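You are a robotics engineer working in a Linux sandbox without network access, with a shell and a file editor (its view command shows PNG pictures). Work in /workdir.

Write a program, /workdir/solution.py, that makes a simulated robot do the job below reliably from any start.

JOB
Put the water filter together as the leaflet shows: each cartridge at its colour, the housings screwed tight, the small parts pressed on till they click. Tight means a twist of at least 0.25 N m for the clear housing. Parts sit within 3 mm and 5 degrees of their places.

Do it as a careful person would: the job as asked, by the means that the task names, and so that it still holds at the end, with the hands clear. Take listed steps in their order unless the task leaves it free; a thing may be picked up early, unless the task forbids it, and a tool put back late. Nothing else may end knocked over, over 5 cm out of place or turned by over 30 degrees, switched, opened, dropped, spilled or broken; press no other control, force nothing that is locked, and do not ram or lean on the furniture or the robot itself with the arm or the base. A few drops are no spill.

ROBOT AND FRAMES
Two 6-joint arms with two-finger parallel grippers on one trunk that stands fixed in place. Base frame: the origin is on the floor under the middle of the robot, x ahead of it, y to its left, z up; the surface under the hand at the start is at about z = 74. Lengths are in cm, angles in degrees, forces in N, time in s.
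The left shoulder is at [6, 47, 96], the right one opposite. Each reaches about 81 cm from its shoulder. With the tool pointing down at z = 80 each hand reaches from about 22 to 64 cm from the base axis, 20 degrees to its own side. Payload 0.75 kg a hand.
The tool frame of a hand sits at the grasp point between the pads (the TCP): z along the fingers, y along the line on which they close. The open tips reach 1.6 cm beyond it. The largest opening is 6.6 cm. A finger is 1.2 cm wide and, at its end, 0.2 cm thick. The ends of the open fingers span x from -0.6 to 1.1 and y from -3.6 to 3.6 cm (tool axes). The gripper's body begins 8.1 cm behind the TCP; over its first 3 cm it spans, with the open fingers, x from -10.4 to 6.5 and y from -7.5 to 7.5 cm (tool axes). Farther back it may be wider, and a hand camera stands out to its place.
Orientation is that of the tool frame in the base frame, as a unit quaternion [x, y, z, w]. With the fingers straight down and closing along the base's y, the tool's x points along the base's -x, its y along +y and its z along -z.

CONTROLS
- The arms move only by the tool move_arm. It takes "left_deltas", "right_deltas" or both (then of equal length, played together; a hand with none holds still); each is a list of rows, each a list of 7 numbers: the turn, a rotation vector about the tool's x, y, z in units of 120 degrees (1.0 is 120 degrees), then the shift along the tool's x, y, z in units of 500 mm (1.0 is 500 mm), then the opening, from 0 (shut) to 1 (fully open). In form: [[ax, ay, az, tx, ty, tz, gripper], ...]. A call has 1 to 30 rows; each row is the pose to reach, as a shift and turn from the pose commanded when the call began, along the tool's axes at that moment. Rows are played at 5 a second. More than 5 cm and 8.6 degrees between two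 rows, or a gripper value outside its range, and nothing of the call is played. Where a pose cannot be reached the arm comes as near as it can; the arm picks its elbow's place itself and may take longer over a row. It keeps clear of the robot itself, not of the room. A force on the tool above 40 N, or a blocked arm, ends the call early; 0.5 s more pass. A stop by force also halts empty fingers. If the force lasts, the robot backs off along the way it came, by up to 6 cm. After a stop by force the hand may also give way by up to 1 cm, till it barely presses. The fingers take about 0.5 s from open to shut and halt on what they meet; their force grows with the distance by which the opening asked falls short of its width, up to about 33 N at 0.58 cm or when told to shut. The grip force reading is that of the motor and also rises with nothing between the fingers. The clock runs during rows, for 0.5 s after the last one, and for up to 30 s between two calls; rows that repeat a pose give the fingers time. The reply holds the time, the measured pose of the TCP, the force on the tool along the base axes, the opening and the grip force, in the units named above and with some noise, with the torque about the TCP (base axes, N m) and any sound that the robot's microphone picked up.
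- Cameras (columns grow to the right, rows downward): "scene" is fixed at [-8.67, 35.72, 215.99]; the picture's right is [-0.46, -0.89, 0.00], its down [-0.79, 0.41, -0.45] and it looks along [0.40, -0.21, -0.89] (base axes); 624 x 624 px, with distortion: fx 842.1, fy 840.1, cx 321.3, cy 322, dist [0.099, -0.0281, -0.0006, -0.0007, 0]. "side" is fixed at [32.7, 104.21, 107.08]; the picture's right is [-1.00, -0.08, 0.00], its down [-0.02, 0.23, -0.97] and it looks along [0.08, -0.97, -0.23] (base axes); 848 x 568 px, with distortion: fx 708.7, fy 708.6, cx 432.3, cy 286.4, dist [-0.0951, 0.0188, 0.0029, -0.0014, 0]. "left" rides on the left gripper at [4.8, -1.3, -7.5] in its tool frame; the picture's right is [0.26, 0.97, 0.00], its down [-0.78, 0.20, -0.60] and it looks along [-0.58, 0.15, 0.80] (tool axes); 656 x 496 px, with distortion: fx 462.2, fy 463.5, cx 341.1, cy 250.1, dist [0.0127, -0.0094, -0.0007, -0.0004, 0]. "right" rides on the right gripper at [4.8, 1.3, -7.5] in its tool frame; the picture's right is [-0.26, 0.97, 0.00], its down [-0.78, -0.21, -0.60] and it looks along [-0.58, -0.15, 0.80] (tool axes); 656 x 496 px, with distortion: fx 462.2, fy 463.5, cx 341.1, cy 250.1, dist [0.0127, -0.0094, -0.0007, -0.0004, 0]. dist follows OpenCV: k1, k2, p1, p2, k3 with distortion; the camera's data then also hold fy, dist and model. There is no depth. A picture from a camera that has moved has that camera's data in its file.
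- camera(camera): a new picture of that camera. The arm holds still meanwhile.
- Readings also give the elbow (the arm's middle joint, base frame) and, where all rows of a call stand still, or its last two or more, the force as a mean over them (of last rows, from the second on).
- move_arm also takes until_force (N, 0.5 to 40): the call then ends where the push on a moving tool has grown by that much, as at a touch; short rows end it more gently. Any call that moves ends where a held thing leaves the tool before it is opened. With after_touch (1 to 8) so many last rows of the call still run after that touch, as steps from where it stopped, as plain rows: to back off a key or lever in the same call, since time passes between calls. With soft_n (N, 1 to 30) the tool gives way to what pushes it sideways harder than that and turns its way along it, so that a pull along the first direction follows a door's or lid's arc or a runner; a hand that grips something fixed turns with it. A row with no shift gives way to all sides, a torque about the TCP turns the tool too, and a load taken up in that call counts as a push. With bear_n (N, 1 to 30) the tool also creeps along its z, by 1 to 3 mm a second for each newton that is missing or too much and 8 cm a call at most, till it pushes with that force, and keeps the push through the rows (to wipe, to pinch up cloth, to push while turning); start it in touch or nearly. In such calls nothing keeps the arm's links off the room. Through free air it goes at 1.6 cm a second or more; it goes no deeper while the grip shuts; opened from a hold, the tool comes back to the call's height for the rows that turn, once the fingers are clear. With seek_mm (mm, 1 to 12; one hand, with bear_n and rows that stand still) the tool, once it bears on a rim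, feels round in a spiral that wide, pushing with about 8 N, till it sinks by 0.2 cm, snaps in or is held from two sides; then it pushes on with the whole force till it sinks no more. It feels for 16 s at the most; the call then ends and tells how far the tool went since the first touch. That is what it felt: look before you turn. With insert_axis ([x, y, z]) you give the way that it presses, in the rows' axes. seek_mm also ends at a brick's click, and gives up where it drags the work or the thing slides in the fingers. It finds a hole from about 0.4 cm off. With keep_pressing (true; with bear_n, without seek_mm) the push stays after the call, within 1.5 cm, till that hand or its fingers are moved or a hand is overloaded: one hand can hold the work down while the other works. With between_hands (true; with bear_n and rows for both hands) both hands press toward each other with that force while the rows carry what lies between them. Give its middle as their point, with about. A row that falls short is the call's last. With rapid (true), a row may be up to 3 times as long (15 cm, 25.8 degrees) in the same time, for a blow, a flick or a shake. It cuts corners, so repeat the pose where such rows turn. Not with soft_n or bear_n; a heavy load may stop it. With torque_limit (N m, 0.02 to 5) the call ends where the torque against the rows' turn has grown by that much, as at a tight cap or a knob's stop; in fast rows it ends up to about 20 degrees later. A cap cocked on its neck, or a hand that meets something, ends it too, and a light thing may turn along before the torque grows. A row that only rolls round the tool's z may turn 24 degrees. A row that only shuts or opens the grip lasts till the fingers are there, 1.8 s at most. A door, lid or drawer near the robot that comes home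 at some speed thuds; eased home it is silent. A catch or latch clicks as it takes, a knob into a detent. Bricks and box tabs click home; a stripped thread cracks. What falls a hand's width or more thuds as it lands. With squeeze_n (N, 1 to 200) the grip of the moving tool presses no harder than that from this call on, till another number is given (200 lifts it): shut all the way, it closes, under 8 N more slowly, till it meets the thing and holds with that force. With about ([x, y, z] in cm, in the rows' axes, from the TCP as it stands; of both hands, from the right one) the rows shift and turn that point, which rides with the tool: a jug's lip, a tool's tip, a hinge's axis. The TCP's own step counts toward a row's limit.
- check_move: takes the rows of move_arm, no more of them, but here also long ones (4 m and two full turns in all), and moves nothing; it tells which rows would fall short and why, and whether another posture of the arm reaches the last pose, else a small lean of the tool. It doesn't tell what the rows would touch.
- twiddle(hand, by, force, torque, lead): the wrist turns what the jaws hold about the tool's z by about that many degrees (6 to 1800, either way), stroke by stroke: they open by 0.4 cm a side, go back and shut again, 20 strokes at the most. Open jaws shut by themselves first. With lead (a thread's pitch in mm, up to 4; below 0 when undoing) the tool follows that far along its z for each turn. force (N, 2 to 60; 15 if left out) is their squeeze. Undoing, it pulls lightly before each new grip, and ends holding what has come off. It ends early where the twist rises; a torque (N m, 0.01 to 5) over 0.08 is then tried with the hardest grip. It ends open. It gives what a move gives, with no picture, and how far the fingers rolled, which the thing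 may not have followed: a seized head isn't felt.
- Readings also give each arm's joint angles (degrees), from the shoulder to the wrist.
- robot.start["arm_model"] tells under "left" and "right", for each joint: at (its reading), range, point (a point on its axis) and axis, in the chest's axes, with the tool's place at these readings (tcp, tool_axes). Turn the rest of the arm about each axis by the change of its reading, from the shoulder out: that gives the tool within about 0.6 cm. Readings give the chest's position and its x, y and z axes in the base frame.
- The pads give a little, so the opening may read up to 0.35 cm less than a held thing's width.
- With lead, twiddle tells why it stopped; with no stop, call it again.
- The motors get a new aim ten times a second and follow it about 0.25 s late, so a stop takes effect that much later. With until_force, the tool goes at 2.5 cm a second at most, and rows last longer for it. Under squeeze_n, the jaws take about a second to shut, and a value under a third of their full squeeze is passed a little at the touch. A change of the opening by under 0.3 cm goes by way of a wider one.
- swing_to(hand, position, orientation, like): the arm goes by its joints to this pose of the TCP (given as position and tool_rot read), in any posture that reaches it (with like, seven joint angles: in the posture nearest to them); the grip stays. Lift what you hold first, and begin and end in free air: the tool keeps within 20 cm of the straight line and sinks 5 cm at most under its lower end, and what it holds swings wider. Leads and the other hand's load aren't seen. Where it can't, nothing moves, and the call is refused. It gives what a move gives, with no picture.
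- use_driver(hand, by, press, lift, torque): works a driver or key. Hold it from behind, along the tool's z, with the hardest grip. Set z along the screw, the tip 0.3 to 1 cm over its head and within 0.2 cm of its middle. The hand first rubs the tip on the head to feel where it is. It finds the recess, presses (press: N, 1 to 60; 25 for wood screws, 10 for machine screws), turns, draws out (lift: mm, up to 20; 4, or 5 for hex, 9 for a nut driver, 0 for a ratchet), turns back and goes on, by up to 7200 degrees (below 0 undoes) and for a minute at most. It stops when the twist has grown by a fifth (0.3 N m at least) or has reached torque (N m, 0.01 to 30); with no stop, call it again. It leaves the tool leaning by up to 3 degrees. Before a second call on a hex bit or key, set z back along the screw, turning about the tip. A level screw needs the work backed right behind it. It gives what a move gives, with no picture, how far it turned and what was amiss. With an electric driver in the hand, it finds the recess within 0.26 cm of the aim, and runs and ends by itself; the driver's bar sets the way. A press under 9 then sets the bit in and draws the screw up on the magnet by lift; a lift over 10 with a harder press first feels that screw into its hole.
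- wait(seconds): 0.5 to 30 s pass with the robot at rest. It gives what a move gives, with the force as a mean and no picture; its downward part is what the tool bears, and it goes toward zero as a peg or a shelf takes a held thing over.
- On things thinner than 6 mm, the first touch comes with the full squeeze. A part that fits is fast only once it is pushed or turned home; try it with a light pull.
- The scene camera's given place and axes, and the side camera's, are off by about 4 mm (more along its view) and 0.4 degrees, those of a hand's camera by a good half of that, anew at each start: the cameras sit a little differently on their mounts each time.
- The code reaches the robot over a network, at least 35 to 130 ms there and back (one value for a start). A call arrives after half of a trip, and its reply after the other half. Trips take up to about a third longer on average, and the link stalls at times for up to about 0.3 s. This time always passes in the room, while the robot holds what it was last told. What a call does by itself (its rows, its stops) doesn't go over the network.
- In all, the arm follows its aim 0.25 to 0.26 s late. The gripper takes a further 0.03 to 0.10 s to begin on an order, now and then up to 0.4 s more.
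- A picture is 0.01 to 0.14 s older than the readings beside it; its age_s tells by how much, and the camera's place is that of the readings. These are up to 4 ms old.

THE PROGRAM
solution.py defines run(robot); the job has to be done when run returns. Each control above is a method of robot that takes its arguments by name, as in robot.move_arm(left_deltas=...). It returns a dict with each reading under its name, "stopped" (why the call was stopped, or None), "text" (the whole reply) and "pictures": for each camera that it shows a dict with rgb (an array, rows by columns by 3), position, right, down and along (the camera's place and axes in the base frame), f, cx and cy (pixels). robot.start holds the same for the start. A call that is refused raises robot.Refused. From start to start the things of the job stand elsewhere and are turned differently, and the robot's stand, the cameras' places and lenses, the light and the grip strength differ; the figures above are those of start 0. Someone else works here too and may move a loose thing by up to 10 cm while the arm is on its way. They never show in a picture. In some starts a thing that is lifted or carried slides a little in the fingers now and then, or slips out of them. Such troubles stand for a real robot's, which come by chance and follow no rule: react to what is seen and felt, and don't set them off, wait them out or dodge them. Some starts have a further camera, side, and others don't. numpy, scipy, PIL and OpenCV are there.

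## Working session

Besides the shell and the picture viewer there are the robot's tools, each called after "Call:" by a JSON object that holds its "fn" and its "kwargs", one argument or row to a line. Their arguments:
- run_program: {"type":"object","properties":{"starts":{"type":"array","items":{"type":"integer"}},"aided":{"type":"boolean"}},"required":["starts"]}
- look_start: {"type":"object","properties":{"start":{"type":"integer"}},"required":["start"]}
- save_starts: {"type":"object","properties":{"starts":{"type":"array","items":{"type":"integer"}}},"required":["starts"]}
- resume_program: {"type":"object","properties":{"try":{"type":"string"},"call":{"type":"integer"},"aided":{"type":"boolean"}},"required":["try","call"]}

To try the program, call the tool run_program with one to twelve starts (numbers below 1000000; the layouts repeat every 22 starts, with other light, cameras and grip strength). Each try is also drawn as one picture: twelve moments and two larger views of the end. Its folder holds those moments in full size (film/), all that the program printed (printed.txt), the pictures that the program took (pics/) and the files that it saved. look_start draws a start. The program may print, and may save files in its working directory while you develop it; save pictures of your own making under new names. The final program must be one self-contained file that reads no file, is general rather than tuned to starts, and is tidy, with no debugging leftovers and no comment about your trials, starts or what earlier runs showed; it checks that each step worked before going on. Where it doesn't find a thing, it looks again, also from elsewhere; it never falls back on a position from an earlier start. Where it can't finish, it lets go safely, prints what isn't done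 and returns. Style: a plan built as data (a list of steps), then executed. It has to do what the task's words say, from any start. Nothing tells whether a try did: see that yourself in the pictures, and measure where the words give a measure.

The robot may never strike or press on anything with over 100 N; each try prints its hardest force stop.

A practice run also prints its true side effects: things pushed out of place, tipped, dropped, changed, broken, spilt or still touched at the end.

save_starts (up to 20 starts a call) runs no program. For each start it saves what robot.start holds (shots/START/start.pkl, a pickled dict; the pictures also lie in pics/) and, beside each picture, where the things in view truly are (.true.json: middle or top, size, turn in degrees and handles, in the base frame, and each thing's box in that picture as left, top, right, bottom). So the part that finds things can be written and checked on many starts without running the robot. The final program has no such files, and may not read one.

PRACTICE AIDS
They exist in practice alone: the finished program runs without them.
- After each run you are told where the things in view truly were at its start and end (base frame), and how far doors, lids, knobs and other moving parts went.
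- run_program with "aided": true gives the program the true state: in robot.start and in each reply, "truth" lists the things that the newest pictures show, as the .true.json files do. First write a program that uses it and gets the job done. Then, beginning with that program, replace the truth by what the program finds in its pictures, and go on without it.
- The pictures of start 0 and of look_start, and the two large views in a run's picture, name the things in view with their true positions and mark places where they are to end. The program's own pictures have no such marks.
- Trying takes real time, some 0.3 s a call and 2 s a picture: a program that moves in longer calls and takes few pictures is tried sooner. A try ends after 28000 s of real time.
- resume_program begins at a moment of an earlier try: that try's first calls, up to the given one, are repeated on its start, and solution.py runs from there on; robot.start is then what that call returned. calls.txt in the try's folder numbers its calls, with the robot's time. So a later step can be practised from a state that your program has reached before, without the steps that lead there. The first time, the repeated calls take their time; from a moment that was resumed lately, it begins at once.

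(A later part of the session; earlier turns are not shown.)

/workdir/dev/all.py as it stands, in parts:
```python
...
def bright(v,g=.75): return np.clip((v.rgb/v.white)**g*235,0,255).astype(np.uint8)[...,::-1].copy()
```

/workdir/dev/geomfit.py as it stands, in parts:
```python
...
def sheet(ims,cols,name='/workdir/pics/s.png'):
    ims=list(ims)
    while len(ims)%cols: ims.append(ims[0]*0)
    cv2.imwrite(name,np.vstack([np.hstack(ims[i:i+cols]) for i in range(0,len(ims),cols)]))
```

```bash
cd /workdir; cat src/c_view.py src/d_calib.py
```

```text
# ---------------------------------------------------------------- pictures

class View:
    """A picture, its lens and the pose of its camera."""

    def __init__(self, picture):
        self.rgb = picture["rgb"]
        self.focal = np.array([picture["f"], picture.get("fy", picture["f"])])
        self.centre = np.array([picture["cx"], picture["cy"]])
        self.dist = np.array(picture.get("dist", np.zeros(5)), float)
        self.p = np.array(picture["position"], float)
        u, _, vt = np.linalg.svd(np.array([picture["right"], picture["down"], picture["along"]]).T)
        self.R = u @ vt
        self.size = np.array(self.rgb.shape[1::-1])
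        self.clear = np.ones(self.rgb.shape[:2], np.float32)  # 0 where the fingers hide the room
        self.white = np.full(3, np.percentile(self.rgb, 97))

    def project(self, points):
        c = (np.asarray(points) - self.p) @ self.R
        xy = np.clip(c[..., :2] / np.maximum(c[..., 2:], 0.05), -1.6, 1.6)
        x, y, r = xy[..., 0], xy[..., 1], (xy ** 2).sum(-1)
        k1, k2, p1, p2, _ = self.dist
        s = 1 + k1 * r + k2 * r * r
        bent = np.stack([x * s + 2 * p1 * x * y + p2 * (r + 2 * x * x),
                         y * s + p1 * (r + 2 * y * y) + 2 * p2 * x * y], -1)
        return bent * self.focal + self.centre

    def slopes(self, pixels):
        K = np.array([[self.focal[0], 0, self.centre[0]], [0, self.focal[1], self.centre[1]], [0, 0, 1]])
        return cv2.undistortPoints(np.asarray(pixels, float).reshape(-1, 1, 2), K, self.dist).reshape(-1, 2)

    def rays(self, pixels):
        xy = self.slopes(pixels)
        d = np.c_[xy, np.ones(len(xy))] @ self.R.T
        return d / norm(d)[:, None]

    def at_height(self, pixels, z):
        d = self.rays(pixels)
        return self.p + d * ((z - self.p[2]) / d[:, 2])[:, None]

    def sample(self, image, pixels):
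        """The image's values at these pixels; zero outside it."""
        flat = np.asarray(pixels, np.float32).reshape(-1, 2)
        padded = np.resize(flat, (len(flat) // 500 + 1, 500, 2))
        values = cv2.remap(image, padded, None, cv2.INTER_LINEAR)
        return values.reshape(-1, *image.shape[2:])[:len(flat)].reshape(*pixels.shape[:-1], *image.shape[2:])

    def tones(self):
        """The picture with the white of the filter's base as 1."""
        return cv2.GaussianBlur((self.rgb / self.white).astype(np.float32), (0, 0), 0.7)

    def normals(self, points, tangents):
        """Pixels of points on edges, and the directions across those edges."""
        pixels = self.project(points)
        t = self.project(points + 0.01 * tangents) - pixels
        return pixels, t[:, ::-1] * [1, -1] / (norm(t)[:, None] + 1e-9)

    def edges(self, pixels, across, reach, image=None, masked=True):
        """How far along `across` the best edge lies from each pixel, and how clear it is (0 to 1)."""
        steps = np.arange(-reach - 1.5, reach + 1.6, 0.5)
        spots = pixels[:, None] + across[:, None] * steps[:, None]
        profile = self.sample(self.tones if image is None else image, spots)
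        change = norm(profile[:, 4:] - profile[:, :-4])
        peak = (change[:, 1:-1] >= change[:, :-2]) & (change[:, 1:-1] > change[:, 2:])
        worth = peak * np.sqrt(change[:, 1:-1]) * np.exp(-0.7 * (steps[3:-3] / reach) ** 2)
        rows, best = np.arange(len(pixels)), worth.argmax(1)
        a, b, c = (change[rows, best + k] for k in range(3))
        found = steps[3:-3][best] + 0.25 * (a - c) / np.minimum(a - 2 * b + c, -1e-6) * peak[rows, best]
        seen = self.sample(self.clear if masked else np.ones_like(self.clear), spots).min(1) > 0.99
        return found, peak[rows, best] * seen * np.clip(b / 0.08 - 0.25, 0, 1)


def refine(misses, weights, x, home, spread, scale, rounds=3):
    """Robust least squares: the misses are in pixels; x stays within about `spread` of `home`."""
    for _ in range(rounds):
        r = misses(x)
        J = np.array([(misses(x + 1e-3 * e) - r) / 1e-3 for e in np.eye(len(x))]).T
        w = weights / (1 + (r / scale) ** 2) ** 2
        information = J.T @ (J * w[:, None]) + np.diag(1 / spread ** 2)
        x = x - np.linalg.solve(information, J.T @ (w * r) + (x - home) / spread ** 2)
    return x, information


# ---------------------------------------------------------------- hand cameras and calibration

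# Cuts through a finger in the tool frame: z, from x, to x, and its inner and outer face beyond half the opening.
FINGER = np.array([[1.64, -0.19, 0.79, 0.0, 0.27], [-2.0, -1.44, 1.56, 0.34, 1.73],
                   [-3.6, -2.0, 2.1, 0.45, 2.4], [-4.8, -2.4, 2.8, 0.45, 2.9], [-8.1, -2.4, 2.8, 0.45, 3.0]])


def finger_corners(opening, side):
    """Corners of one finger in the tool frame, indexed by cut, edge (-x, +x) and face (inner, outer)."""
    return np.array([[[(x, side * (opening / 2 + y), cut[0]) for y in cut[3:]] for x in cut[1:3]] for cut in FINGER])


def moved_by(pose, x):
    """A pose shifted by x[:3] and turned by x[3:], both along its parent's axes."""
    return pose[0] + x[:3], rot_vec(x[3:6]) @ pose[1]


class HandCamera:
    """The camera on one gripper: where it is said to sit in the tool frame, and where it truly does."""

    def __init__(self, arm):
        self.arm = arm
        self.said = self.mount = self.white = None

    def snap(self):
        view = View(self.arm.robot.camera(camera=self.arm.hand)["pictures"][self.arm.hand])
        view.opening, view.q, view.as_read = self.arm.opening, self.arm.q, (view.p, view.R)
        return view

    def look(self):
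        view = self.snap()
        self.read_joints(view)
        self.place(view)
        return view

    def read_joints(self, view):
        """The joint readings at the moment of the picture."""
        R = view.as_read[1] @ self.said[1].T
        q = inverse(self.arm.hand, view.as_read[0] - R @ self.said[0], R)
        if q is not None and np.abs(q - view.q).max() < 3:
            view.q = q

    def place(self, view):
        """Gives the view its true pose and masks the fingers."""
        p, R = view.tool = forward(self.arm.hand, view.q + self.arm.offset)
        view.p, view.R, view.white = p + R @ self.mount[0], R @ self.mount[1], self.white
        hidden = np.zeros(view.clear.shape, np.uint8)
        for side in (-1, 1):
            for front, back in itertools.pairwise(finger_corners(view.opening, side)):
                pixels = view.project(p + np.linspace(front, back, 5).reshape(-1, 3) @ R.T)
                cv2.fillConvexPoly(hidden, cv2.convexHull(pixels.round().astype(np.int32)), 1)
        view.clear = 1 - cv2.dilate(hidden, np.ones((7, 7), np.uint8)).astype(np.float32)

    def find_fingers(self, views):
        """Finds the mount from the outline of the open fingers, which stands still while the room changes."""
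        tools = [forward(self.arm.hand, view.q) for view in views]
        self.said = (np.mean([R.T @ (v.as_read[0] - p) for v, (p, R) in zip(views, tools)], 0),
                     Rotation.from_matrix([R.T @ v.as_read[1] for v, (_, R) in zip(views, tools)]).mean().as_matrix())
        view = copy.copy(views[0])
        self.white = view.white
        image = (np.mean([v.rgb for v in views], 0) / view.white).astype(np.float32)
        points, tangents = [], []
        for side in (-1, 1):
            c = finger_corners(view.opening, side)
            for a, b, low, high in ((c[0, 0, 0], c[0, 1, 0], 0.2, 0.8), (c[0, 0, 0], c[1, 0, 0], 0.06, 0.9),
                                    (c[0, 1, 1], c[1, 1, 1], 0.08, 0.7)):
                points += [a + (b - a) * t for t in np.linspace(low, high, 12)]
                tangents += [b - a] * 12
        points, tangents, x = np.array(points), np.array(tangents), np.zeros(6)

        def pixels_at(x):
            view.p, view.R = moved_by(self.said, x)
            return view.project(points)

        for reach in (30, 16, 8, 4, 2):
            pixels_at(x)
            pixels, across = view.normals(points, tangents)
            found, weights = view.edges(pixels, across, reach, cv2.GaussianBlur(image, (0, 0), 1) * 0.5, False)
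            x, information = refine(lambda x: ((pixels_at(x) - pixels) * across).sum(1) - found, weights * 0.5,
                                    x, np.zeros(6), np.repeat([0.2, 0.25], 3), reach / 2)
        self.mount = moved_by(self.said, x)
        self.debug = (found, weights, x, pixels, across)
        return information


def track_features(views):
    """Spots seen in several views: for each sighting its view, its spot and its ray's slopes."""
    sift, slopes, looks = cv2.SIFT_create(1200, contrastThreshold=0.02), [], []
    for view in views:
        grey = cv2.cvtColor(view.rgb, cv2.COLOR_RGB2GRAY)
        grey = np.clip(grey * (230 / np.percentile(grey, 98)), 0, 255).astype(np.uint8)
        spots, look = sift.detectAndCompute(grey, cv2.erode(view.clear, np.ones((15, 15))).astype(np.uint8))
        slopes.append(view.slopes([s.pt for s in spots]) if spots else np.zeros((0, 2)))
        looks.append(np.sqrt(look / look.sum(1, keepdims=True)) if spots else np.zeros((0, 128)))
    first = np.r_[0, np.cumsum([len(s) for s in slopes])]
    links = []
    for i, j in itertools.combinations([k for k, s in enumerate(slopes) if len(s) > 20], 2):
        gap = 2 - 2 * looks[i] @ looks[j].T
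        nearest = np.partition(gap, 1, axis=1)
        a = np.flatnonzero(nearest[:, 0] < 0.55 * nearest[:, 1])
        b = gap[a].argmin(1)
        if len(a) >= 20:
            agree = cv2.findEssentialMat(slopes[i][a], slopes[j][b], np.eye(3), cv2.RANSAC, 0.999, 0.002)[1]
            links += list(np.c_[first[i] + a, first[j] + b][agree.ravel() > 0])
    graph = coo_matrix((np.ones(len(links)), np.array(links).T), shape=(first[-1],) * 2)
    spot = connected_components(graph, directed=False)[1]
    seen_by = np.repeat(np.arange(len(views)), np.diff(first))
    count = np.bincount(spot)
    keep = ((count >= 3) & (count == np.bincount(np.unique(np.c_[spot, seen_by], axis=0)[:, 0])))[spot]
    return seen_by[keep], np.unique(spot[keep], return_inverse=True)[1], np.vstack(slopes)[keep]


def sum_by(index, values):
    total = np.zeros((index.max() + 1, *values.shape[1:]))
    np.add.at(total, index, values)
    return total


def calibrate(cameras, tours):
    """Finds the joints' zero errors and the cameras' mounts with which all views agree; gives the miss in pixels."""
    prior = block_diag(*[block_diag(np.diag(1 / np.array([1, 1, 1, 4, 4, 4]) ** 2.0), camera.find_fingers(tour))
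                         for camera, tour in zip(cameras, tours)])
    for camera, tour in zip(cameras, tours):
        for view in tour:
            camera.read_joints(view)
            camera.place(view)
    views = [view for tour in tours for view in tour]
    seen_by, spot, slopes = track_features(views)

    def poses(x):
        found = []
        for camera, tour, y in zip(cameras, tours, x.reshape(-1, 12)):
            at, turned = moved_by(camera.mount, y[6:])
            found += [(p + R @ at, R @ turned) for p, R in (forward(camera.arm.hand, v.q + y[:6]) for v in tour)]
        return (np.array(part)[seen_by] for part in zip(*found))

    x = np.zeros(len(prior))
    p, R = poses(x)
    d = np.einsum("nij,nj->ni", R, np.c_[slopes, np.ones(len(slopes))])
    away = np.eye(3) - d[:, :, None] * d[:, None] / (d ** 2).sum(1)[:, None, None]
    points = np.linalg.solve(sum_by(spot, away) + 1e-4 * np.eye(3), sum_by(spot, away @ p[..., None]))[..., 0]
    for round_ in range(12):
        p, R = poses(x)
        c = np.einsum("nji,nj->ni", R, points[spot] - p)
        depth = np.maximum(c[:, 2:], 5)
        r = (c[:, :2] / depth - slopes) * 460
        w = 0.3 * (c[:, 2] > 8) / np.sqrt(1 + (norm(r) / max(0.7, 30 * 0.5 ** round_)) ** 2)
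        D = np.concatenate([np.eye(2) / depth[..., None], -(c[:, :2] / depth ** 2)[..., None]], 2)
        D *= 460 * w[:, None, None]
        Jp = D @ R.transpose(0, 2, 1)
        Jx = D @ np.stack([np.einsum("nji,nj->ni", R2, points[spot] - p2) - c
                           for p2, R2 in (poses(x + 1e-3 * e) for e in np.eye(len(x)))], -1) / 1e-3
        JpT, rw = Jp.transpose(0, 2, 1), (r * w[:, None])[..., None]
        own = np.linalg.inv(sum_by(spot, JpT @ Jp) + 1e-3 * np.eye(3))
        mixed, pull = sum_by(spot, JpT @ Jx), sum_by(spot, JpT @ rw)
        S = np.einsum("nab,nac->bc", Jx, Jx) - np.einsum("nab,nac->bc", mixed, own @ mixed) + prior
        g = np.einsum("nab,nac->b", Jx, rw) - np.einsum("nab,nac->b", mixed, own @ pull) + prior @ x
        step = -np.linalg.solve(S, g)
        x, points = x + step, points - (own @ (pull + (mixed @ step)[..., None]))[..., 0]
    for camera, tour, y in zip(cameras, tours, x.reshape(-1, 12)):
        camera.arm.offset, camera.mount = y[:6], moved_by(camera.mount, y[6:])
        camera.dbg2 = (y, points, np.bincount(seen_by), np.sqrt(np.diag(np.linalg.inv(S))))
        for view in tour:
            camera.place(view)
    return np.median(norm(r))
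```

```bash
cd /workdir; cat src/e_shape.py; cat solution.py; cat dev/hook.py dev/all.py
```

```text
# ---------------------------------------------------------------- shapes in pictures
# A shape is a list of tubes, a row each: one end (3), the other end (3), outer radius, inner radius.

def upright(low, high, outer, inner=0.0, at=(0.0, 0.0)):
    return [*at, low, *at, high, outer, inner]


def placed(tubes, pose):
    p, R = pose
    return np.c_[p + tubes[:, :3] @ R.T, p + tubes[:, 3:6] @ R.T, tubes[:, 6:]]


def unit(v):
    return v / (norm(v)[..., None] + 1e-12)


def circle(axis, count):
    """Unit vectors round an axis."""
    first = unit(np.cross(axis, [0.21, 0.97, 0.11]))
    a = np.linspace(0, 2 * np.pi, count, endpoint=False)[:, None]
    return np.cos(a) * first + np.sin(a) * np.cross(axis, first)


def hidden(points, eye, tubes, skin=0.02):
    """Which points lie behind or in a tube as seen from the eye."""
    axis, length = unit(tubes[:, 3:6] - tubes[:, :3]), norm(tubes[:, 3:6] - tubes[:, :3])
    start, way = points[:, None] - tubes[:, :3], (eye - points)[:, None]
    s_along, w_along = (start * axis).sum(-1), (way * axis).sum(-1) + 1e-9
    start, way = start - s_along[..., None] * axis, way - w_along[..., None] * axis
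    ends = np.array([skin - s_along, length - skin - s_along]) / w_along
    speed = (way ** 2).sum(-1) + 1e-9
    nearest = -(start * way).sum(-1) / speed
    gap = ((start + nearest[..., None] * way) ** 2).sum(-1)
    outer, inner = (np.sqrt(np.maximum(r ** 2 - gap, 0) / speed)
                    for r in (tubes[:, 6] - skin, (tubes[:, 7] + skin) * (tubes[:, 7] > 0)))
    enter = np.maximum(np.maximum(ends.min(0), nearest - outer), 0)
    leave = np.minimum(np.minimum(ends.max(0), nearest + outer), 1)
    return ((leave > enter) & ((enter < nearest - inner) | (leave > nearest + inner))).any(1)


def outline(view, tubes, others, spacing=7):
    """Points on the edges of tubes that the view can see, and the edges' directions there."""
    points, tangents = [], []
    for tube in tubes:
        a, b, outer, inner = tube[:3], tube[3:6], tube[6], tube[7]
        axis, to_eye = unit(b - a), view.p - (a + b) / 2
        per_cm = view.focal[0] / norm(to_eye) / spacing
        for radius in (outer, inner) if inner else (outer,):
            round_ = circle(axis, int(np.clip(6.3 * radius * per_cm, 10, 48)))
            points += [a + radius * round_, b + radius * round_]
            tangents += [np.cross(axis, round_)] * 2
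        flat = to_eye - axis * (to_eye @ axis)
        if norm(flat) > outer * 1.05:
            lean = outer / norm(flat)
            count = int(np.clip(norm(b - a) * per_cm, 1, 16))
            spine = a + (b - a) * (np.arange(count)[:, None] + 0.5) / count
            for side in (-1, 1):
                points.append(spine + outer * (lean * unit(flat) + side * np.sqrt(1 - lean ** 2)
                                               * np.cross(axis, unit(flat))))
                tangents.append(np.tile(axis, (count, 1)))
    points, tangents = np.vstack(points), np.vstack(tangents)
    seen = ((points - view.p) @ view.R[:, 2] > 2) & (view.sample(view.clear, view.project(points)) > 0.99)
    points, tangents = points[seen], tangents[seen]
    seen = ~hidden(points, view.p, np.vstack([tubes, others]))
    return points[seen], tangents[seen]


def fit_shape(tubes, pose, views, others, spread, reaches=(8, 5, 3, 2), frames=None):
    """Adjusts a shape's pose to the edges in the views; also tells how many edge points fit and how many were
    in view. With frames, the pose is in a frame that stood elsewhere in each view, such as a tool's."""
    x, spread = np.zeros(6), np.array(spread, float)
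    frames = frames or [(np.zeros(3), np.eye(3))] * len(views)

    def pose_in(frame, x):
        p, R = moved_by(pose, x)
        return frame[0] + frame[1] @ p, frame[1] @ R

    for reach in reaches:
        marks = []
        for view, frame in zip(views, frames):
            p, R = pose_in(frame, x)
            points, tangents = outline(view, placed(tubes, (p, R)), others)
            if len(points):
                pixels, across = view.normals(points, tangents)
                found, weights = view.edges(pixels, across, reach)
                marks.append((view, frame, (points - p) @ R, pixels + across * found[:, None], across, weights))
        if not marks:
            return pose, 0, 0

        def misses(x):
            return np.concatenate([((view.project(p + points @ R.T) - pixels) * across).sum(1)
                                   for view, frame, points, pixels, across, _ in marks
                                   for p, R in [pose_in(frame, x)]])

        weights = np.concatenate([mark[-1] for mark in marks])
        x, _ = refine(misses, weights * 0.3, x, np.zeros(6), spread, reach * 0.6)
    return moved_by(pose, x), (weights * (np.abs(misses(x)) < 1.2)).sum(), len(weights)
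import sys; sys.path.insert(0,'/workdir/dev')
from hook import *
for f in ('a_kin','b_arm'): exec(compile(open(f'/workdir/src/{f}.py').read(),f,'exec'))
TOUR=((34,0,98,0),(38,-25,110,15),(50,-20,96,-20),(54,-10,101,5),(56,8,96,25),(50,22,108,-25),(40,25,96,0),(48,4,116,30),(48,0,95,-35))
def run(robot):
    robot=Spy(robot); D=[]
    A={h:Arm(robot,h) for h in HANDS}
    park={}
    for h,a in A.items():
        s=-1 if h=='left' else 1
        park[h]=(shoulder(h)+heading(s*84)*27+UP*5,tool_rot(s*84))
        a.swing(*park[h]); say(h,a.aim,a.q)
    o=robot.camera(camera='scene'); D.append(('scene',o['pictures']['scene'],None,o['truth']))
    base=[t for t in o['truth'] if 'base' in t['name']][0]
    T=np.array(base['centre'])+[6,0,4]
    for h,a in A.items():
        s=1 if h=='left' else -1
        c=robot.start['pictures'][h]; Rm=a.pose[1]*0+Rotation.from_quat(robot.start[h+'_tool_rot']).as_matrix().T@np.array([c['right'],c['down'],c['along']]).T
        for r,da,z,roll in TOUR:
            p=shoulder(h)+heading(bearing(T-shoulder(h))+s*da)*r; p[2]=z
            d=T-p-[0,0,5]; tilt=np.clip(54+np.degrees(np.arctan2(d[2],norm(d[:2])+7)),0,50)
            R=tool_rot(bearing(d)-s*9,tilt); R=R@rot_vec(Rm[:,2]*roll*s)
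            q=a.solve(p,R)
            if q is None: say('no',h,r,da,inverse(h,p,R)); continue
            a.follow(a.arc(a.q,q),rest=1); say(h,a.q,*a.error(p,R))
            o=robot.camera(camera=h); D.append((h,o['pictures'][h],a.q.copy(),a.opening))
        a.follow(a.arc(a.q,a.solve(*park[h])))
    pickle.dump(D,open('D.pkl','wb'))
# development only: logs every call of the robot
import pickle,time,numpy as np
LOG=[]; _f=open('log.txt','w'); T0=time.time()
np.set_printoptions(precision=2,suppress=True,linewidth=220)
def say(*a): print(*a,file=_f,flush=True)
class Spy:
    def __init__(s,r): s._r=r; s.start=r.start; s.Refused=r.Refused; s.n=0; s.t=r.start.get('time_s',0); s.out=open('calls.pkl','wb'); s.keep('start',{},r.start)
    def keep(s,name,kw,o):
        pickle.dump((name,kw,{k:({c:{a:b for a,b in d.items() if a!='rgb'} for c,d in v.items()} if k=='pictures' else v) for k,v in o.items()}),s.out); s.out.flush()
    def __getattr__(s,name):
        f=getattr(s._r,name)
        def g(**kw):
            o=f(**kw); s.n+=1; s.keep(name,kw,o); s.t=o.get('time_s',s.t)
            extra=[l for l in o['text'].split('\n') if not l.startswith(('left_','right_','chest','time_s','truth')) and 'joints allow' not in l]
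            if extra and name!='camera': say(f'   [{s.n} t={s.t}]',' | '.join(extra)[:300])
            return o
        return g
# development only: loads the source parts into this module
import glob as _g, pickle, time, sys, json, types
for _f in sorted(_g.glob('/workdir/src/*.py')): exec(compile(open(_f).read(),_f,'exec'))
np.set_printoptions(precision=2,suppress=True,linewidth=220)
def tour(run):
    D=pickle.load(open(run+'/D.pkl','rb')); cams=[];tours=[]
    for h in HANDS:
        a=types.SimpleNamespace(hand=h,offset=np.zeros(6)); cams.append(HandCamera(a)); T=[]
        for n,c,q,o in D:
            if n==h: v=View(c); v.opening,v.q,v.as_read=o,q,(v.p,v.R); T.append(v)
        tours.append(T)
    return cams,tours,View(D[0][1]),D[0][3]
RUNS=sorted(_g.glob('/workdir/runs/01[12]_*'))
def caltour(run):
    cams,tours,sc,truth=tour(run)
    for c,T,k in zip(cams,tours,pickle.load(open(run+'/cal.pkl','rb'))):
        c.arm.offset,c.said,c.mount,c.white=k
        for v in T: c.read_joints(v); c.place(v)
    return cams,tours,sc,truth
def bright(v,g=.75): return np.clip((v.rgb/v.white)**g*235,0,255).astype(np.uint8)[...,::-1].copy()
```

View /workdir/start0/pics/000_scene.png

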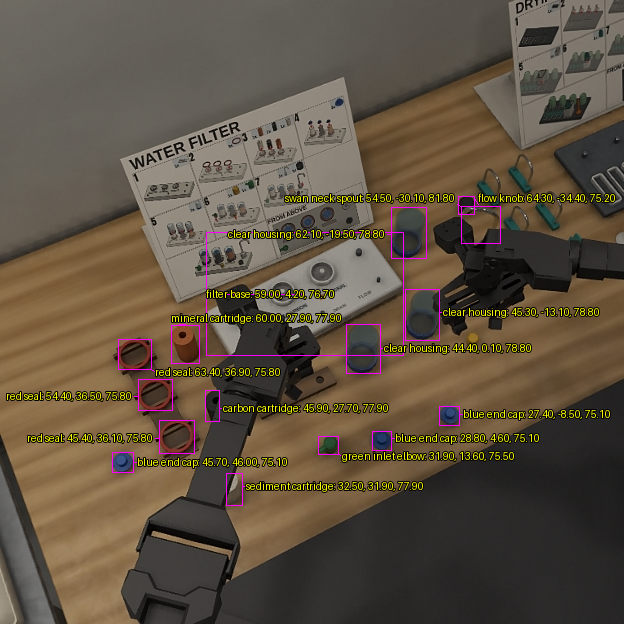

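```bash
cd /workdir; ls shots/0 shots/0/pics pics; cat shots/0/pics/*scene*.true.json | head -c 5000; cat dev/lay.py; cat dev/s3.py dev/geomfit.py dev/basefit.py
```

```text
pics:
s.png
s1.png
s2.png
sheet0.png
sheet1.png
sheet2.png
sheet3.png

shots/0:
pics
start.pkl

shots/0/pics:
000_left.json
000_left.png
000_left.true.json
000_right.json
000_right.png
000_right.true.json
000_scene.json
000_scene.png
000_scene.true.json
000_side.json
000_side.png
000_side.true.json
{"time_s": 0.0, "things": [{"name": "filter base", "centre": [59.0, 4.2, 76.7], "size": [35.0, 14.0, 5.4], "yaw": -86.0, "tilt": 0, "foot_top_z": [74.0, 79.4], "box": [206, 232, 403, 355]}, {"name": "red seal", "centre": [45.4, 36.1, 75.8], "size": [5.9, 5.9, 0.4], "yaw": 92.0, "tilt": 0, "foot_top_z": [75.6, 76.0], "box": [159, 420, 194, 453]}, {"name": "sediment cartridge", "centre": [32.5, 31.9, 77.9], "size": [3.9, 3.9, 7.8], "yaw": -150.0, "tilt": 0, "foot_top_z": [74.0, 81.8], "box": [226, 473, 242, 505]}, {"name": "blue end cap", "centre": [45.7, 46.0, 75.1], "size": [3.4, 3.4, 2.3], "yaw": -65.0, "tilt": 0, "foot_top_z": [74.0, 76.3], "box": [112, 452, 133, 472]}, {"name": "red seal", "centre": [54.4, 36.5, 75.8], "size": [5.9, 5.9, 0.4], "yaw": 92.0, "tilt": 0, "foot_top_z": [75.6, 76.0], "box": [138, 379, 172, 410]}, {"name": "carbon cartridge", "centre": [45.9, 27.7, 77.9], "size": [3.9, 3.9, 7.8], "yaw": 126.0, "tilt": 0, "foot_top_z": [74.0, 81.8], "box": [205, 390, 219, 421]}, {"name": "blue end cap", "centre": [28.8, 4.6, 75.1], "size": [3.4, 3.4, 2.3], "yaw": -37.0, "tilt": 0, "foot_top_z": [74.0, 76.3], "box": [372, 431, 391, 450]}, {"name": "red seal", "centre": [63.4, 36.9, 75.8], "size": [5.9, 5.9, 0.4], "yaw": 92.0, "tilt": 0, "foot_top_z": [75.6, 76.0], "box": [118, 339, 151, 369]},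 {"name": "mineral cartridge", "centre": [60.0, 27.9, 77.9], "size": [3.9, 3.9, 7.8], "yaw": -38.0, "tilt": 0, "foot_top_z": [74.0, 81.8], "box": [171, 325, 199, 363]}, {"name": "blue end cap", "centre": [27.4, -8.5, 75.1], "size": [3.4, 3.4, 2.3], "yaw": 21.0, "tilt": 0, "foot_top_z": [74.0, 76.3], "box": [439, 406, 459, 425]}, {"name": "clear housing", "centre": [44.4, 0.1, 78.8], "size": [5.8, 5.8, 9.7], "yaw": 41.0, "tilt": 0, "foot_top_z": [74.0, 83.7], "box": [346, 324, 380, 373]}, {"name": "clear housing", "centre": [45.3, -13.1, 78.8], "size": [5.8, 5.8, 9.7], "yaw": 94.0, "tilt": 0, "foot_top_z": [74.0, 83.7], "box": [405, 289, 439, 340]}, {"name": "clear housing", "centre": [62.1, -19.5, 78.8], "size": [5.8, 5.8, 9.7], "yaw": 21.0, "tilt": 0, "foot_top_z": [74.0, 83.7], "box": [391, 207, 426, 258]}, {"name": "swan neck spout", "centre": [54.5, -30.1, 81.8], "size": [8.2, 3.6, 15.6], "yaw": 53.0, "tilt": 0, "foot_top_z": [74.0, 89.6], "box": [461, 206, 500, 243]}, {"name": "flow knob", "centre": [64.3, -34.4, 75.2], "size": [3.0, 3.0, 2.5], "yaw": -78.0, "tilt": 0, "foot_top_z": [74.0, 76.5], "box": [458, 196, 474, 214]}, {"name": "green inlet elbow", "centre": [31.9, 13.6, 75.5], "size": [3.6, 2.4, 3.1], "yaw": -80.0, "tilt": 0, "foot_top_z": [74.0, 77.1], "box": [318, 436, 338, 454]}]}import json,glob,sys,pickle,numpy as np
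sys.path.insert(0,'/workdir/dev')
from kin import *
def things(s):
    T={}
    for f in glob.glob(f'/workdir/shots/{s}/pics/*.true.json'):
        for t in json.load(open(f))['things']: T[(t['name'],tuple(t['centre']))]=t
    return [T[k] for k in sorted(T)]
SEAT=dict(sed=(-11.7,2.3),car=(-3.1,2.3),min=(5.4,2.3),inl=(-14.6,-5),dra=(1.3,-5),flo=(14,-4.2),spo=(14,3))
def D(p): return np.hypot(p[0]-6,p[1]-47),np.hypot(p[0]-6,p[1]+47)
if __name__=='__main__':
  for s in range(22):
    T=things(s); b=[t for t in T if 'base' in t['name']][0]
    o=f"{s:2d} y{b['yaw']:4.0f} "
    for k,v in SEAT.items():
        p=np.array(b['centre'])+rz(b['yaw'])@[*v,0]; l,r=D(p); o+=f'{k} {l:.0f}/{r:.0f} '
    o+=' | far: '+' '.join(f"{t['name'].split()[-1][:4]} {min(D(t['centre'])):.0f}" for t in T if min(D(t['centre']))>63 and t is not b)
    print(o)
  for s in (0,1,2): 
    a,b=things(s),things(s+22); print([ (x['centre'],y['centre']) for x,y in zip(a,b)][:3], pickle.load(open(f'/workdir/shots/{s+22}/start.pkl','rb'))['pictures']['scene']['position'],pickle.load(open(f'/workdir/shots/{s}/start.pkl','rb'))['pictures']['scene']['position'])
from geomfit import *
import os
def views(run,h):
    out=[]
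    for o in pickle.load(open(f'/workdir/runs/{run}/log.pkl','rb')):
        if 'pic' in o and o['pic'][0]==h:
            v=View(o['pic'][1]); v.opening=o[h+'_opening']; v.as_read=(v.p,v.R); v.q=inverse(h,np.array(o[h+'_position']),Rotation.from_quat(o[h+'_tool_rot']).as_matrix()); out.append(v)
    return out
cams=[HandCamera(types.SimpleNamespace(hand=h,offset=np.zeros(6))) for h in HANDS]
if not os.path.exists('cal3.pkl'):
    T=[views('007_start3',h)[:26:2] for h in HANDS]; print(calibrate(cams,T),[c.arm.offset for c in cams]); pickle.dump([(c.arm.offset,c.said,c.mount,c.white) for c in cams],open('cal3.pkl','wb'))
V=[]
for c,k in zip(cams,pickle.load(open('cal3.pkl','rb'))):
    c.arm.offset,c.said,c.mount,c.white=k; W=views('008_start3',c.arm.hand)[4:]
    for v in W: c.read_joints(v); c.place(v)
    V.append(W)
TR=json.load(open('/workdir/shots/3/pics/000_scene.true.json'))['things']
def crop(v,p,cm,px=400):
    c=v.project(p); size=cm*462/norm(p-v.p); S=px/size; o=c-size/2
    return cv2.warpAffine(bright(v,.8),np.array([[S,0,-o[0]*S],[0,S,-o[1]*S]]),(px,px),flags=cv2.INTER_CUBIC)[::-1,::-1]
if __name__=='__main__':
    L,R=V; P=lambda *a:np.array(a,float)
    y=R[5].at_height(np.array([[655-226,495-421]]),75)[0]; print(y)
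    sheet([crop(L[0],P(47.9,45.4,75.8),9),crop(L[1],P(47.9,45.4,75.8),9),crop(L[2],P(41.2,30.6,75.1),5),crop(L[5],P(41.2,30.6,75.1),5),
     crop(L[7],P(37.9,11.8,75.5),5),crop(L[6],P(37.9,11.8,75.5),5),crop(R[1],P(41.2,-3.2,75.2),5),crop(R[5],y,5),
     crop(R[4],P(34.4,-16.4,78),13),crop(R[5],P(34.4,-16.4,78),13),crop(R[7],P(68,-12.5,82),19),crop(R[7],P(68.2,-12.4,76),6)],4)
import sys; sys.path.insert(0,'/workdir/dev')
from all import *
from scipy.optimize import least_squares
NONE=np.zeros((0,8))
def tag(points,tubes):
    a,b=tubes[:,:3],tubes[:,3:6]; ax=unit(b-a); L=norm(b-a); d=points[:,None]-a; t=(d*ax).sum(-1)/L; rad=d-(t*L)[...,None]*ax; r=norm(rad)
    e=np.stack([np.abs(r-tubes[:,6]),np.abs(r-tubes[:,7])],-1)+(np.maximum(t-1,0)+np.maximum(-t,0))[...,None]*L[:,None]
    k,s=np.unravel_index(e.reshape(len(points),-1).argmin(1),e.shape[1:]); i=np.arange(len(points))
    return k,s,t[i,k],unit(rad[i,k])
def geomfit(make,g,cases,spread,reaches=(6,4,3,2,2,2),gs=.3):
    """cases: [pose,views,others]"""
    g=np.array(g,float); n=len(g)
    for reach in reaches:
        T=np.array(make(g)); M=[]
        for ci,(pose,views,others) in enumerate(cases):
            for v in views:
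                P,Tn=outline(v,placed(T,pose),others,5)
                if not len(P): continue
                px,ac=v.normals(P,Tn); f,w=v.edges(px,ac,reach); M.append((ci,v,tag((P-pose[0])@pose[1],T),px+ac*f[:,None],ac,w))
        def res(z):
            T=np.array(make(z[:n])); out=[]; PS=[moved_by(c[0],z[n+6*i:n+6*i+6]) for i,c in enumerate(cases)]
            for ci,v,(k,s,t,rad),px,ac,w in M:
                P=T[k,:3]+(T[k,3:6]-T[k,:3])*t[:,None]+rad*T[k,6+s][:,None]; out.append(((v.project(PS[ci][0]+P@PS[ci][1].T)-px)*ac).sum(1))
            return np.concatenate(out)
        W=np.concatenate([m[-1] for m in M]); z0=np.r_[g,np.zeros(6*len(cases))]
        z,H=refine(res,W*.2,z0,z0,np.r_[np.broadcast_to(gs,n),np.tile(spread,len(cases))],reach*.6,2); g=z[:n]
        for i,c in enumerate(cases): c[0]=moved_by(c[0],z[n+6*i:n+6*i+6])
    r=res(z); K=np.concatenate([m[2][0]*6+m[2][1]*3+np.where(m[2][2]<.01,0,np.where(m[2][2]>.99,2,1)) for m in M])
    q={f'{k//6}{"oi"[k//3%2]}{"bst"[k%3]}':(int((K==k).sum()),round(float((W*(abs(r)<1))[K==k].mean()),2)) for k in np.unique(K)}
    return g,q
def draw(v,T,others=NONE,S=2,size=200,centre=None):
    P,_=outline(v,T,others,4); c=v.project(T[:,:6].reshape(-1,3).mean(0) if centre is None else centre); o=(c-size/2).round()
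    im=cv2.warpAffine(bright(v),np.array([[S,0,-o[0]*S],[0,S,-o[1]*S]],float),(int(size*S),)*2,flags=cv2.INTER_CUBIC)
    for p in (v.project(P)-o)*S: cv2.circle(im,tuple((p*8).round().astype(int)),7,(255,0,255),-1,cv2.LINE_AA,3)
    return im[::-1,::-1] if hasattr(v,'q') else im
def sheet(ims,cols,name='/workdir/pics/s.png'):
    ims=list(ims)
    while len(ims)%cols: ims.append(ims[0]*0)
    cv2.imwrite(name,np.vstack([np.hstack(ims[i:i+cols]) for i in range(0,len(ims),cols)]))
from geomfit import *
def make(g):
    u0,du,v0,ro,ri,h,rp,hp=g[:8]; T=[]
    for k in range(3): T+=[upright(0,h,ro,ri,(u0+k*du,v0)),upright(0,hp,rp,0,(u0+k*du,v0))]
    for u,v,r,h in g[8:].reshape(4,4): T+=[upright(0,h,r,0,(u,v))]
    return T
g=[-11.6,8.5,2.25,2.35,2.0,1.45,.48,1.8, -14.6,-4.82,.45,1.2, 1.2,-5,.38,1.2, 13.9,-4.2,.32,1.2, 13.9,2.82,.55,1.3]
cases=[];TR=[]
for r in RUNS:
    cams,tours,sc,truth=caltour(r); b=[t for t in truth if 'base' in t['name']][0]; TR.append(b)
    for T in tours:
        pose=(np.r_[b['centre'][:2],77.5],rot_z(b['yaw'])); pose,a,n=fit_shape(np.array(make(np.array(g))),pose,T,NONE,[.5,.5,.5,.01,.01,1],(14,10,8,6,4,3,2)); cases.append([pose,T,NONE])
g,q=geomfit(make,g,cases,[.3,.3,.3,.002,.002,.5],(2.5,2.5,2,2,2,2,2)); np.set_printoptions(precision=3); print(g[:8]);print(g[8:].reshape(4,4)); print(q)
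for i,c in enumerate(cases):
    b=TR[i//2]; print(rot_z(-b['yaw'])@(c[0][0]-[*b['centre'][:2],77.5]),turn_of(c[0][1]@rot_z(-b['yaw'])))
c=cases[8]; c2=cases[9]; sheet([draw(v,placed(np.array(make(g)),p),size=400) for v,p in((c[1][3],c[0]),(c2[1][4],c2[0]))],2)

for i,r in enumerate(RUNS):
    cams,tours,sc,truth=caltour(r)
    for t in truth:
        if 'cartridge' in t['name'] and 'sedi' not in t['name']:
            T=np.array([upright(0,7.8,1.8,.55)]); p0=np.r_[t['centre'][:2],74.]
            p,a,n=fit_shape(T,(p0,np.eye(3)),tours[0]+tours[1],NONE,[.5,.5,.5,.01,.01,.01],(14,10,8,6,4,3,2)); print(r[-7:],p[0]-p0,round(a),n)
```

```bash
cd /workdir/dev; python3 lay.py | head -22; ls ../runs/012_start1 ../runs/011_start0; cat sheet.py
```

```text
 0 y -86 sed 63/83 car 68/77 min 74/72 inl 55/81 dra 65/69 flo 76/62 spo 80/68  | far: 
 1 y -90 sed 65/78 car 70/72 min 76/67 inl 57/76 dra 68/64 flo 78/57 spo 83/63  | far: cart 64 hous 72 cart 74
 2 y  92 sed 73/68 car 67/74 min 62/80 inl 80/73 dra 70/82 flo 63/91 spo 57/86  | far: cap 66 knob 69
 3 y  88 sed 71/69 car 65/75 min 61/81 inl 78/72 dra 69/83 flo 63/92 spo 56/88  | far: hous 63 spou 69
 4 y -90 sed 59/86 car 64/79 min 69/73 inl 51/84 dra 60/71 flo 70/63 spo 75/68  | far: hous 67 seal 64
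 5 y  91 sed 71/71 car 66/77 min 61/83 inl 79/75 dra 69/85 flo 63/94 spo 56/89  | far: hous 64 cart 70 seal 66
 6 y -97 sed 64/87 car 67/80 min 72/74 inl 56/86 dra 63/72 flo 72/63 spo 77/68  | far: hous 67 cart 66
 7 y -89 sed 75/69 car 81/64 min 87/60 inl 67/65 dra 80/56 flo 91/51 spo 95/58  | far: hous 69 cart 64 seal 65
 8 y -87 sed 61/87 car 66/81 min 71/76 inl 54/85 dra 63/73 flo 73/65 spo 77/71  | far: hous 66
 9 y -90 sed 77/77 car 83/72 min 89/68 inl 70/73 dra 81/63 flo 91/58 spo 96/65  | far: cart 69 seal 68
10 y -94 sed 60/87 car 64/81 min 68/74 inl 52/86 dra 60/73 flo 69/63 spo 74/68  | far: hous 67 seal 66
11 y -94 sed 66/97 car 68/91 min 72/84 inl 58/96 dra 63/83 flo 71/73 spo 77/79  | far: hous 64 hous 66 cart 64
12 y -93 sed 65/87 car 69/81 min 73/75 inl 57/85 dra 65/72 flo 74/64 spo 79/70  | far: hous 70 cart 76
13 y -94 sed 65/81 car 69/74 min 74/68 inl 57/79 dra 66/66 flo 75/58 spo 80/64  | far: cart 63 seal 64
14 y -91 sed 75/74 car 80/69 min 86/64 inl 67/71 dra 78/60 flo 89/55 spo 93/62  | far: hous 69 cart 64
15 y -92 sed 64/79 car 69/72 min 75/67 inl 57/76 dra 67/64 flo 77/56 spo 82/62  | far: hous 67 cart 70 seal 67
16 y -97 sed 73/75 car 77/69 min 83/63 inl 65/73 dra 75/60 flo 84/53 spo 89/59  | far: cart 67 cart 74
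17 y -94 sed 62/87 car 65/80 min 70/74 inl 54/86 dra 62/72 flo 70/63 spo 76/69  | far: hous 67
18 y -89 sed 71/69 car 78/64 min 84/60 inl 64/66 dra 77/55 flo 88/50 spo 92/57  | far: hous 66 cart 64 seal 69
19 y -90 sed 61/88 car 65/82 min 70/76 inl 53/86 dra 61/74 flo 70/65 spo 76/71  | far: hous 63 seal 68
20 y -94 sed 74/73 car 79/67 min 85/63 inl 66/70 dra 77/59 flo 87/53 spo 92/59  | far: hous 72 cart 71 seal 66
21 y -90 sed 60/86 car 64/80 min 69/74 inl 52/84 dra 61/72 flo 70/63 spo 75/69  | far: hous 66 cart 70
../runs/011_start0:
D.pkl
cal.pkl
calls.pkl
calls.txt
film
film.png
log.txt
pics
printed.txt
solution.py

../runs/012_start1:
D.pkl
cal.pkl
calls.pkl
calls.txt
film
film.png
log.txt
pics
printed.txt
solution.py
import sys,cv2,numpy as np
# usage: sheet.py out cols scale files...   (hand pictures are turned by 180 and brightened)
out,cols,sc=sys.argv[1],int(sys.argv[2]),float(sys.argv[3]); ims=[]
for f in sys.argv[4:]:
    im=cv2.imread(f)
    if 'left' in f or 'right' in f: im=im[::-1,::-1]
    g=220/max(40,np.percentile(im,98)); im=np.clip(im*g,0,255).astype(np.uint8)
    im=cv2.resize(im,(int(656*sc),int(496*sc)),interpolation=cv2.INTER_AREA if sc<1 else cv2.INTER_CUBIC)
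    cv2.putText(im,f.split('/')[-1][:-4],(5,15),0,.5,(0,255,255),1); ims.append(im)
while len(ims)%cols: ims.append(ims[0]*0)
cv2.imwrite(out,np.vstack([np.hstack(ims[i:i+cols]) for i in range(0,len(ims),cols)]))
```

```bash
cd /workdir/dev; cat > t.py <<'E'
from s3 import *
L,R=V
ims=[bright(v)[::-1,::-1] for v in (L[3],L[4],R[2],R[3])]
sheet(ims,2)
E
python3 t.py; ls ../runs/007_start3/pics | head -70 | tr '\n' ' '
```

```text
000_left.json 000_left.png 000_right.json 000_right.png 000_scene.json 000_scene.png 000_side.json 000_side.png 004_scene.json 004_scene.png 005_side.json 005_side.png 007_left.json 007_left.png 009_left.json 009_left.png 012_left.json 012_left.png 014_left.json 014_left.png 016_left.json 016_left.png 019_left.json 019_left.png 021_left.json 021_left.png 023_left.json 023_left.png 026_left.json 026_left.png 028_left.json 028_left.png 031_left.json 031_left.png 033_left.json 033_left.png 035_left.json 035_left.png 038_left.json 038_left.png 040_left.json 040_left.png 043_left.json 043_left.png 045_left.json 045_left.png 048_left.json 048_left.png 050_left.json 050_left.png 052_left.json 052_left.png 055_left.json 055_left.png 057_left.json 057_left.png 059_left.json 059_left.png 062_left.json 062_left.png 064_left.json 064_left.png 066_left.json 066_left.png 069_left.json 069_left.png 075_left.json 075_left.png 086_left.json 086_left.png 
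```

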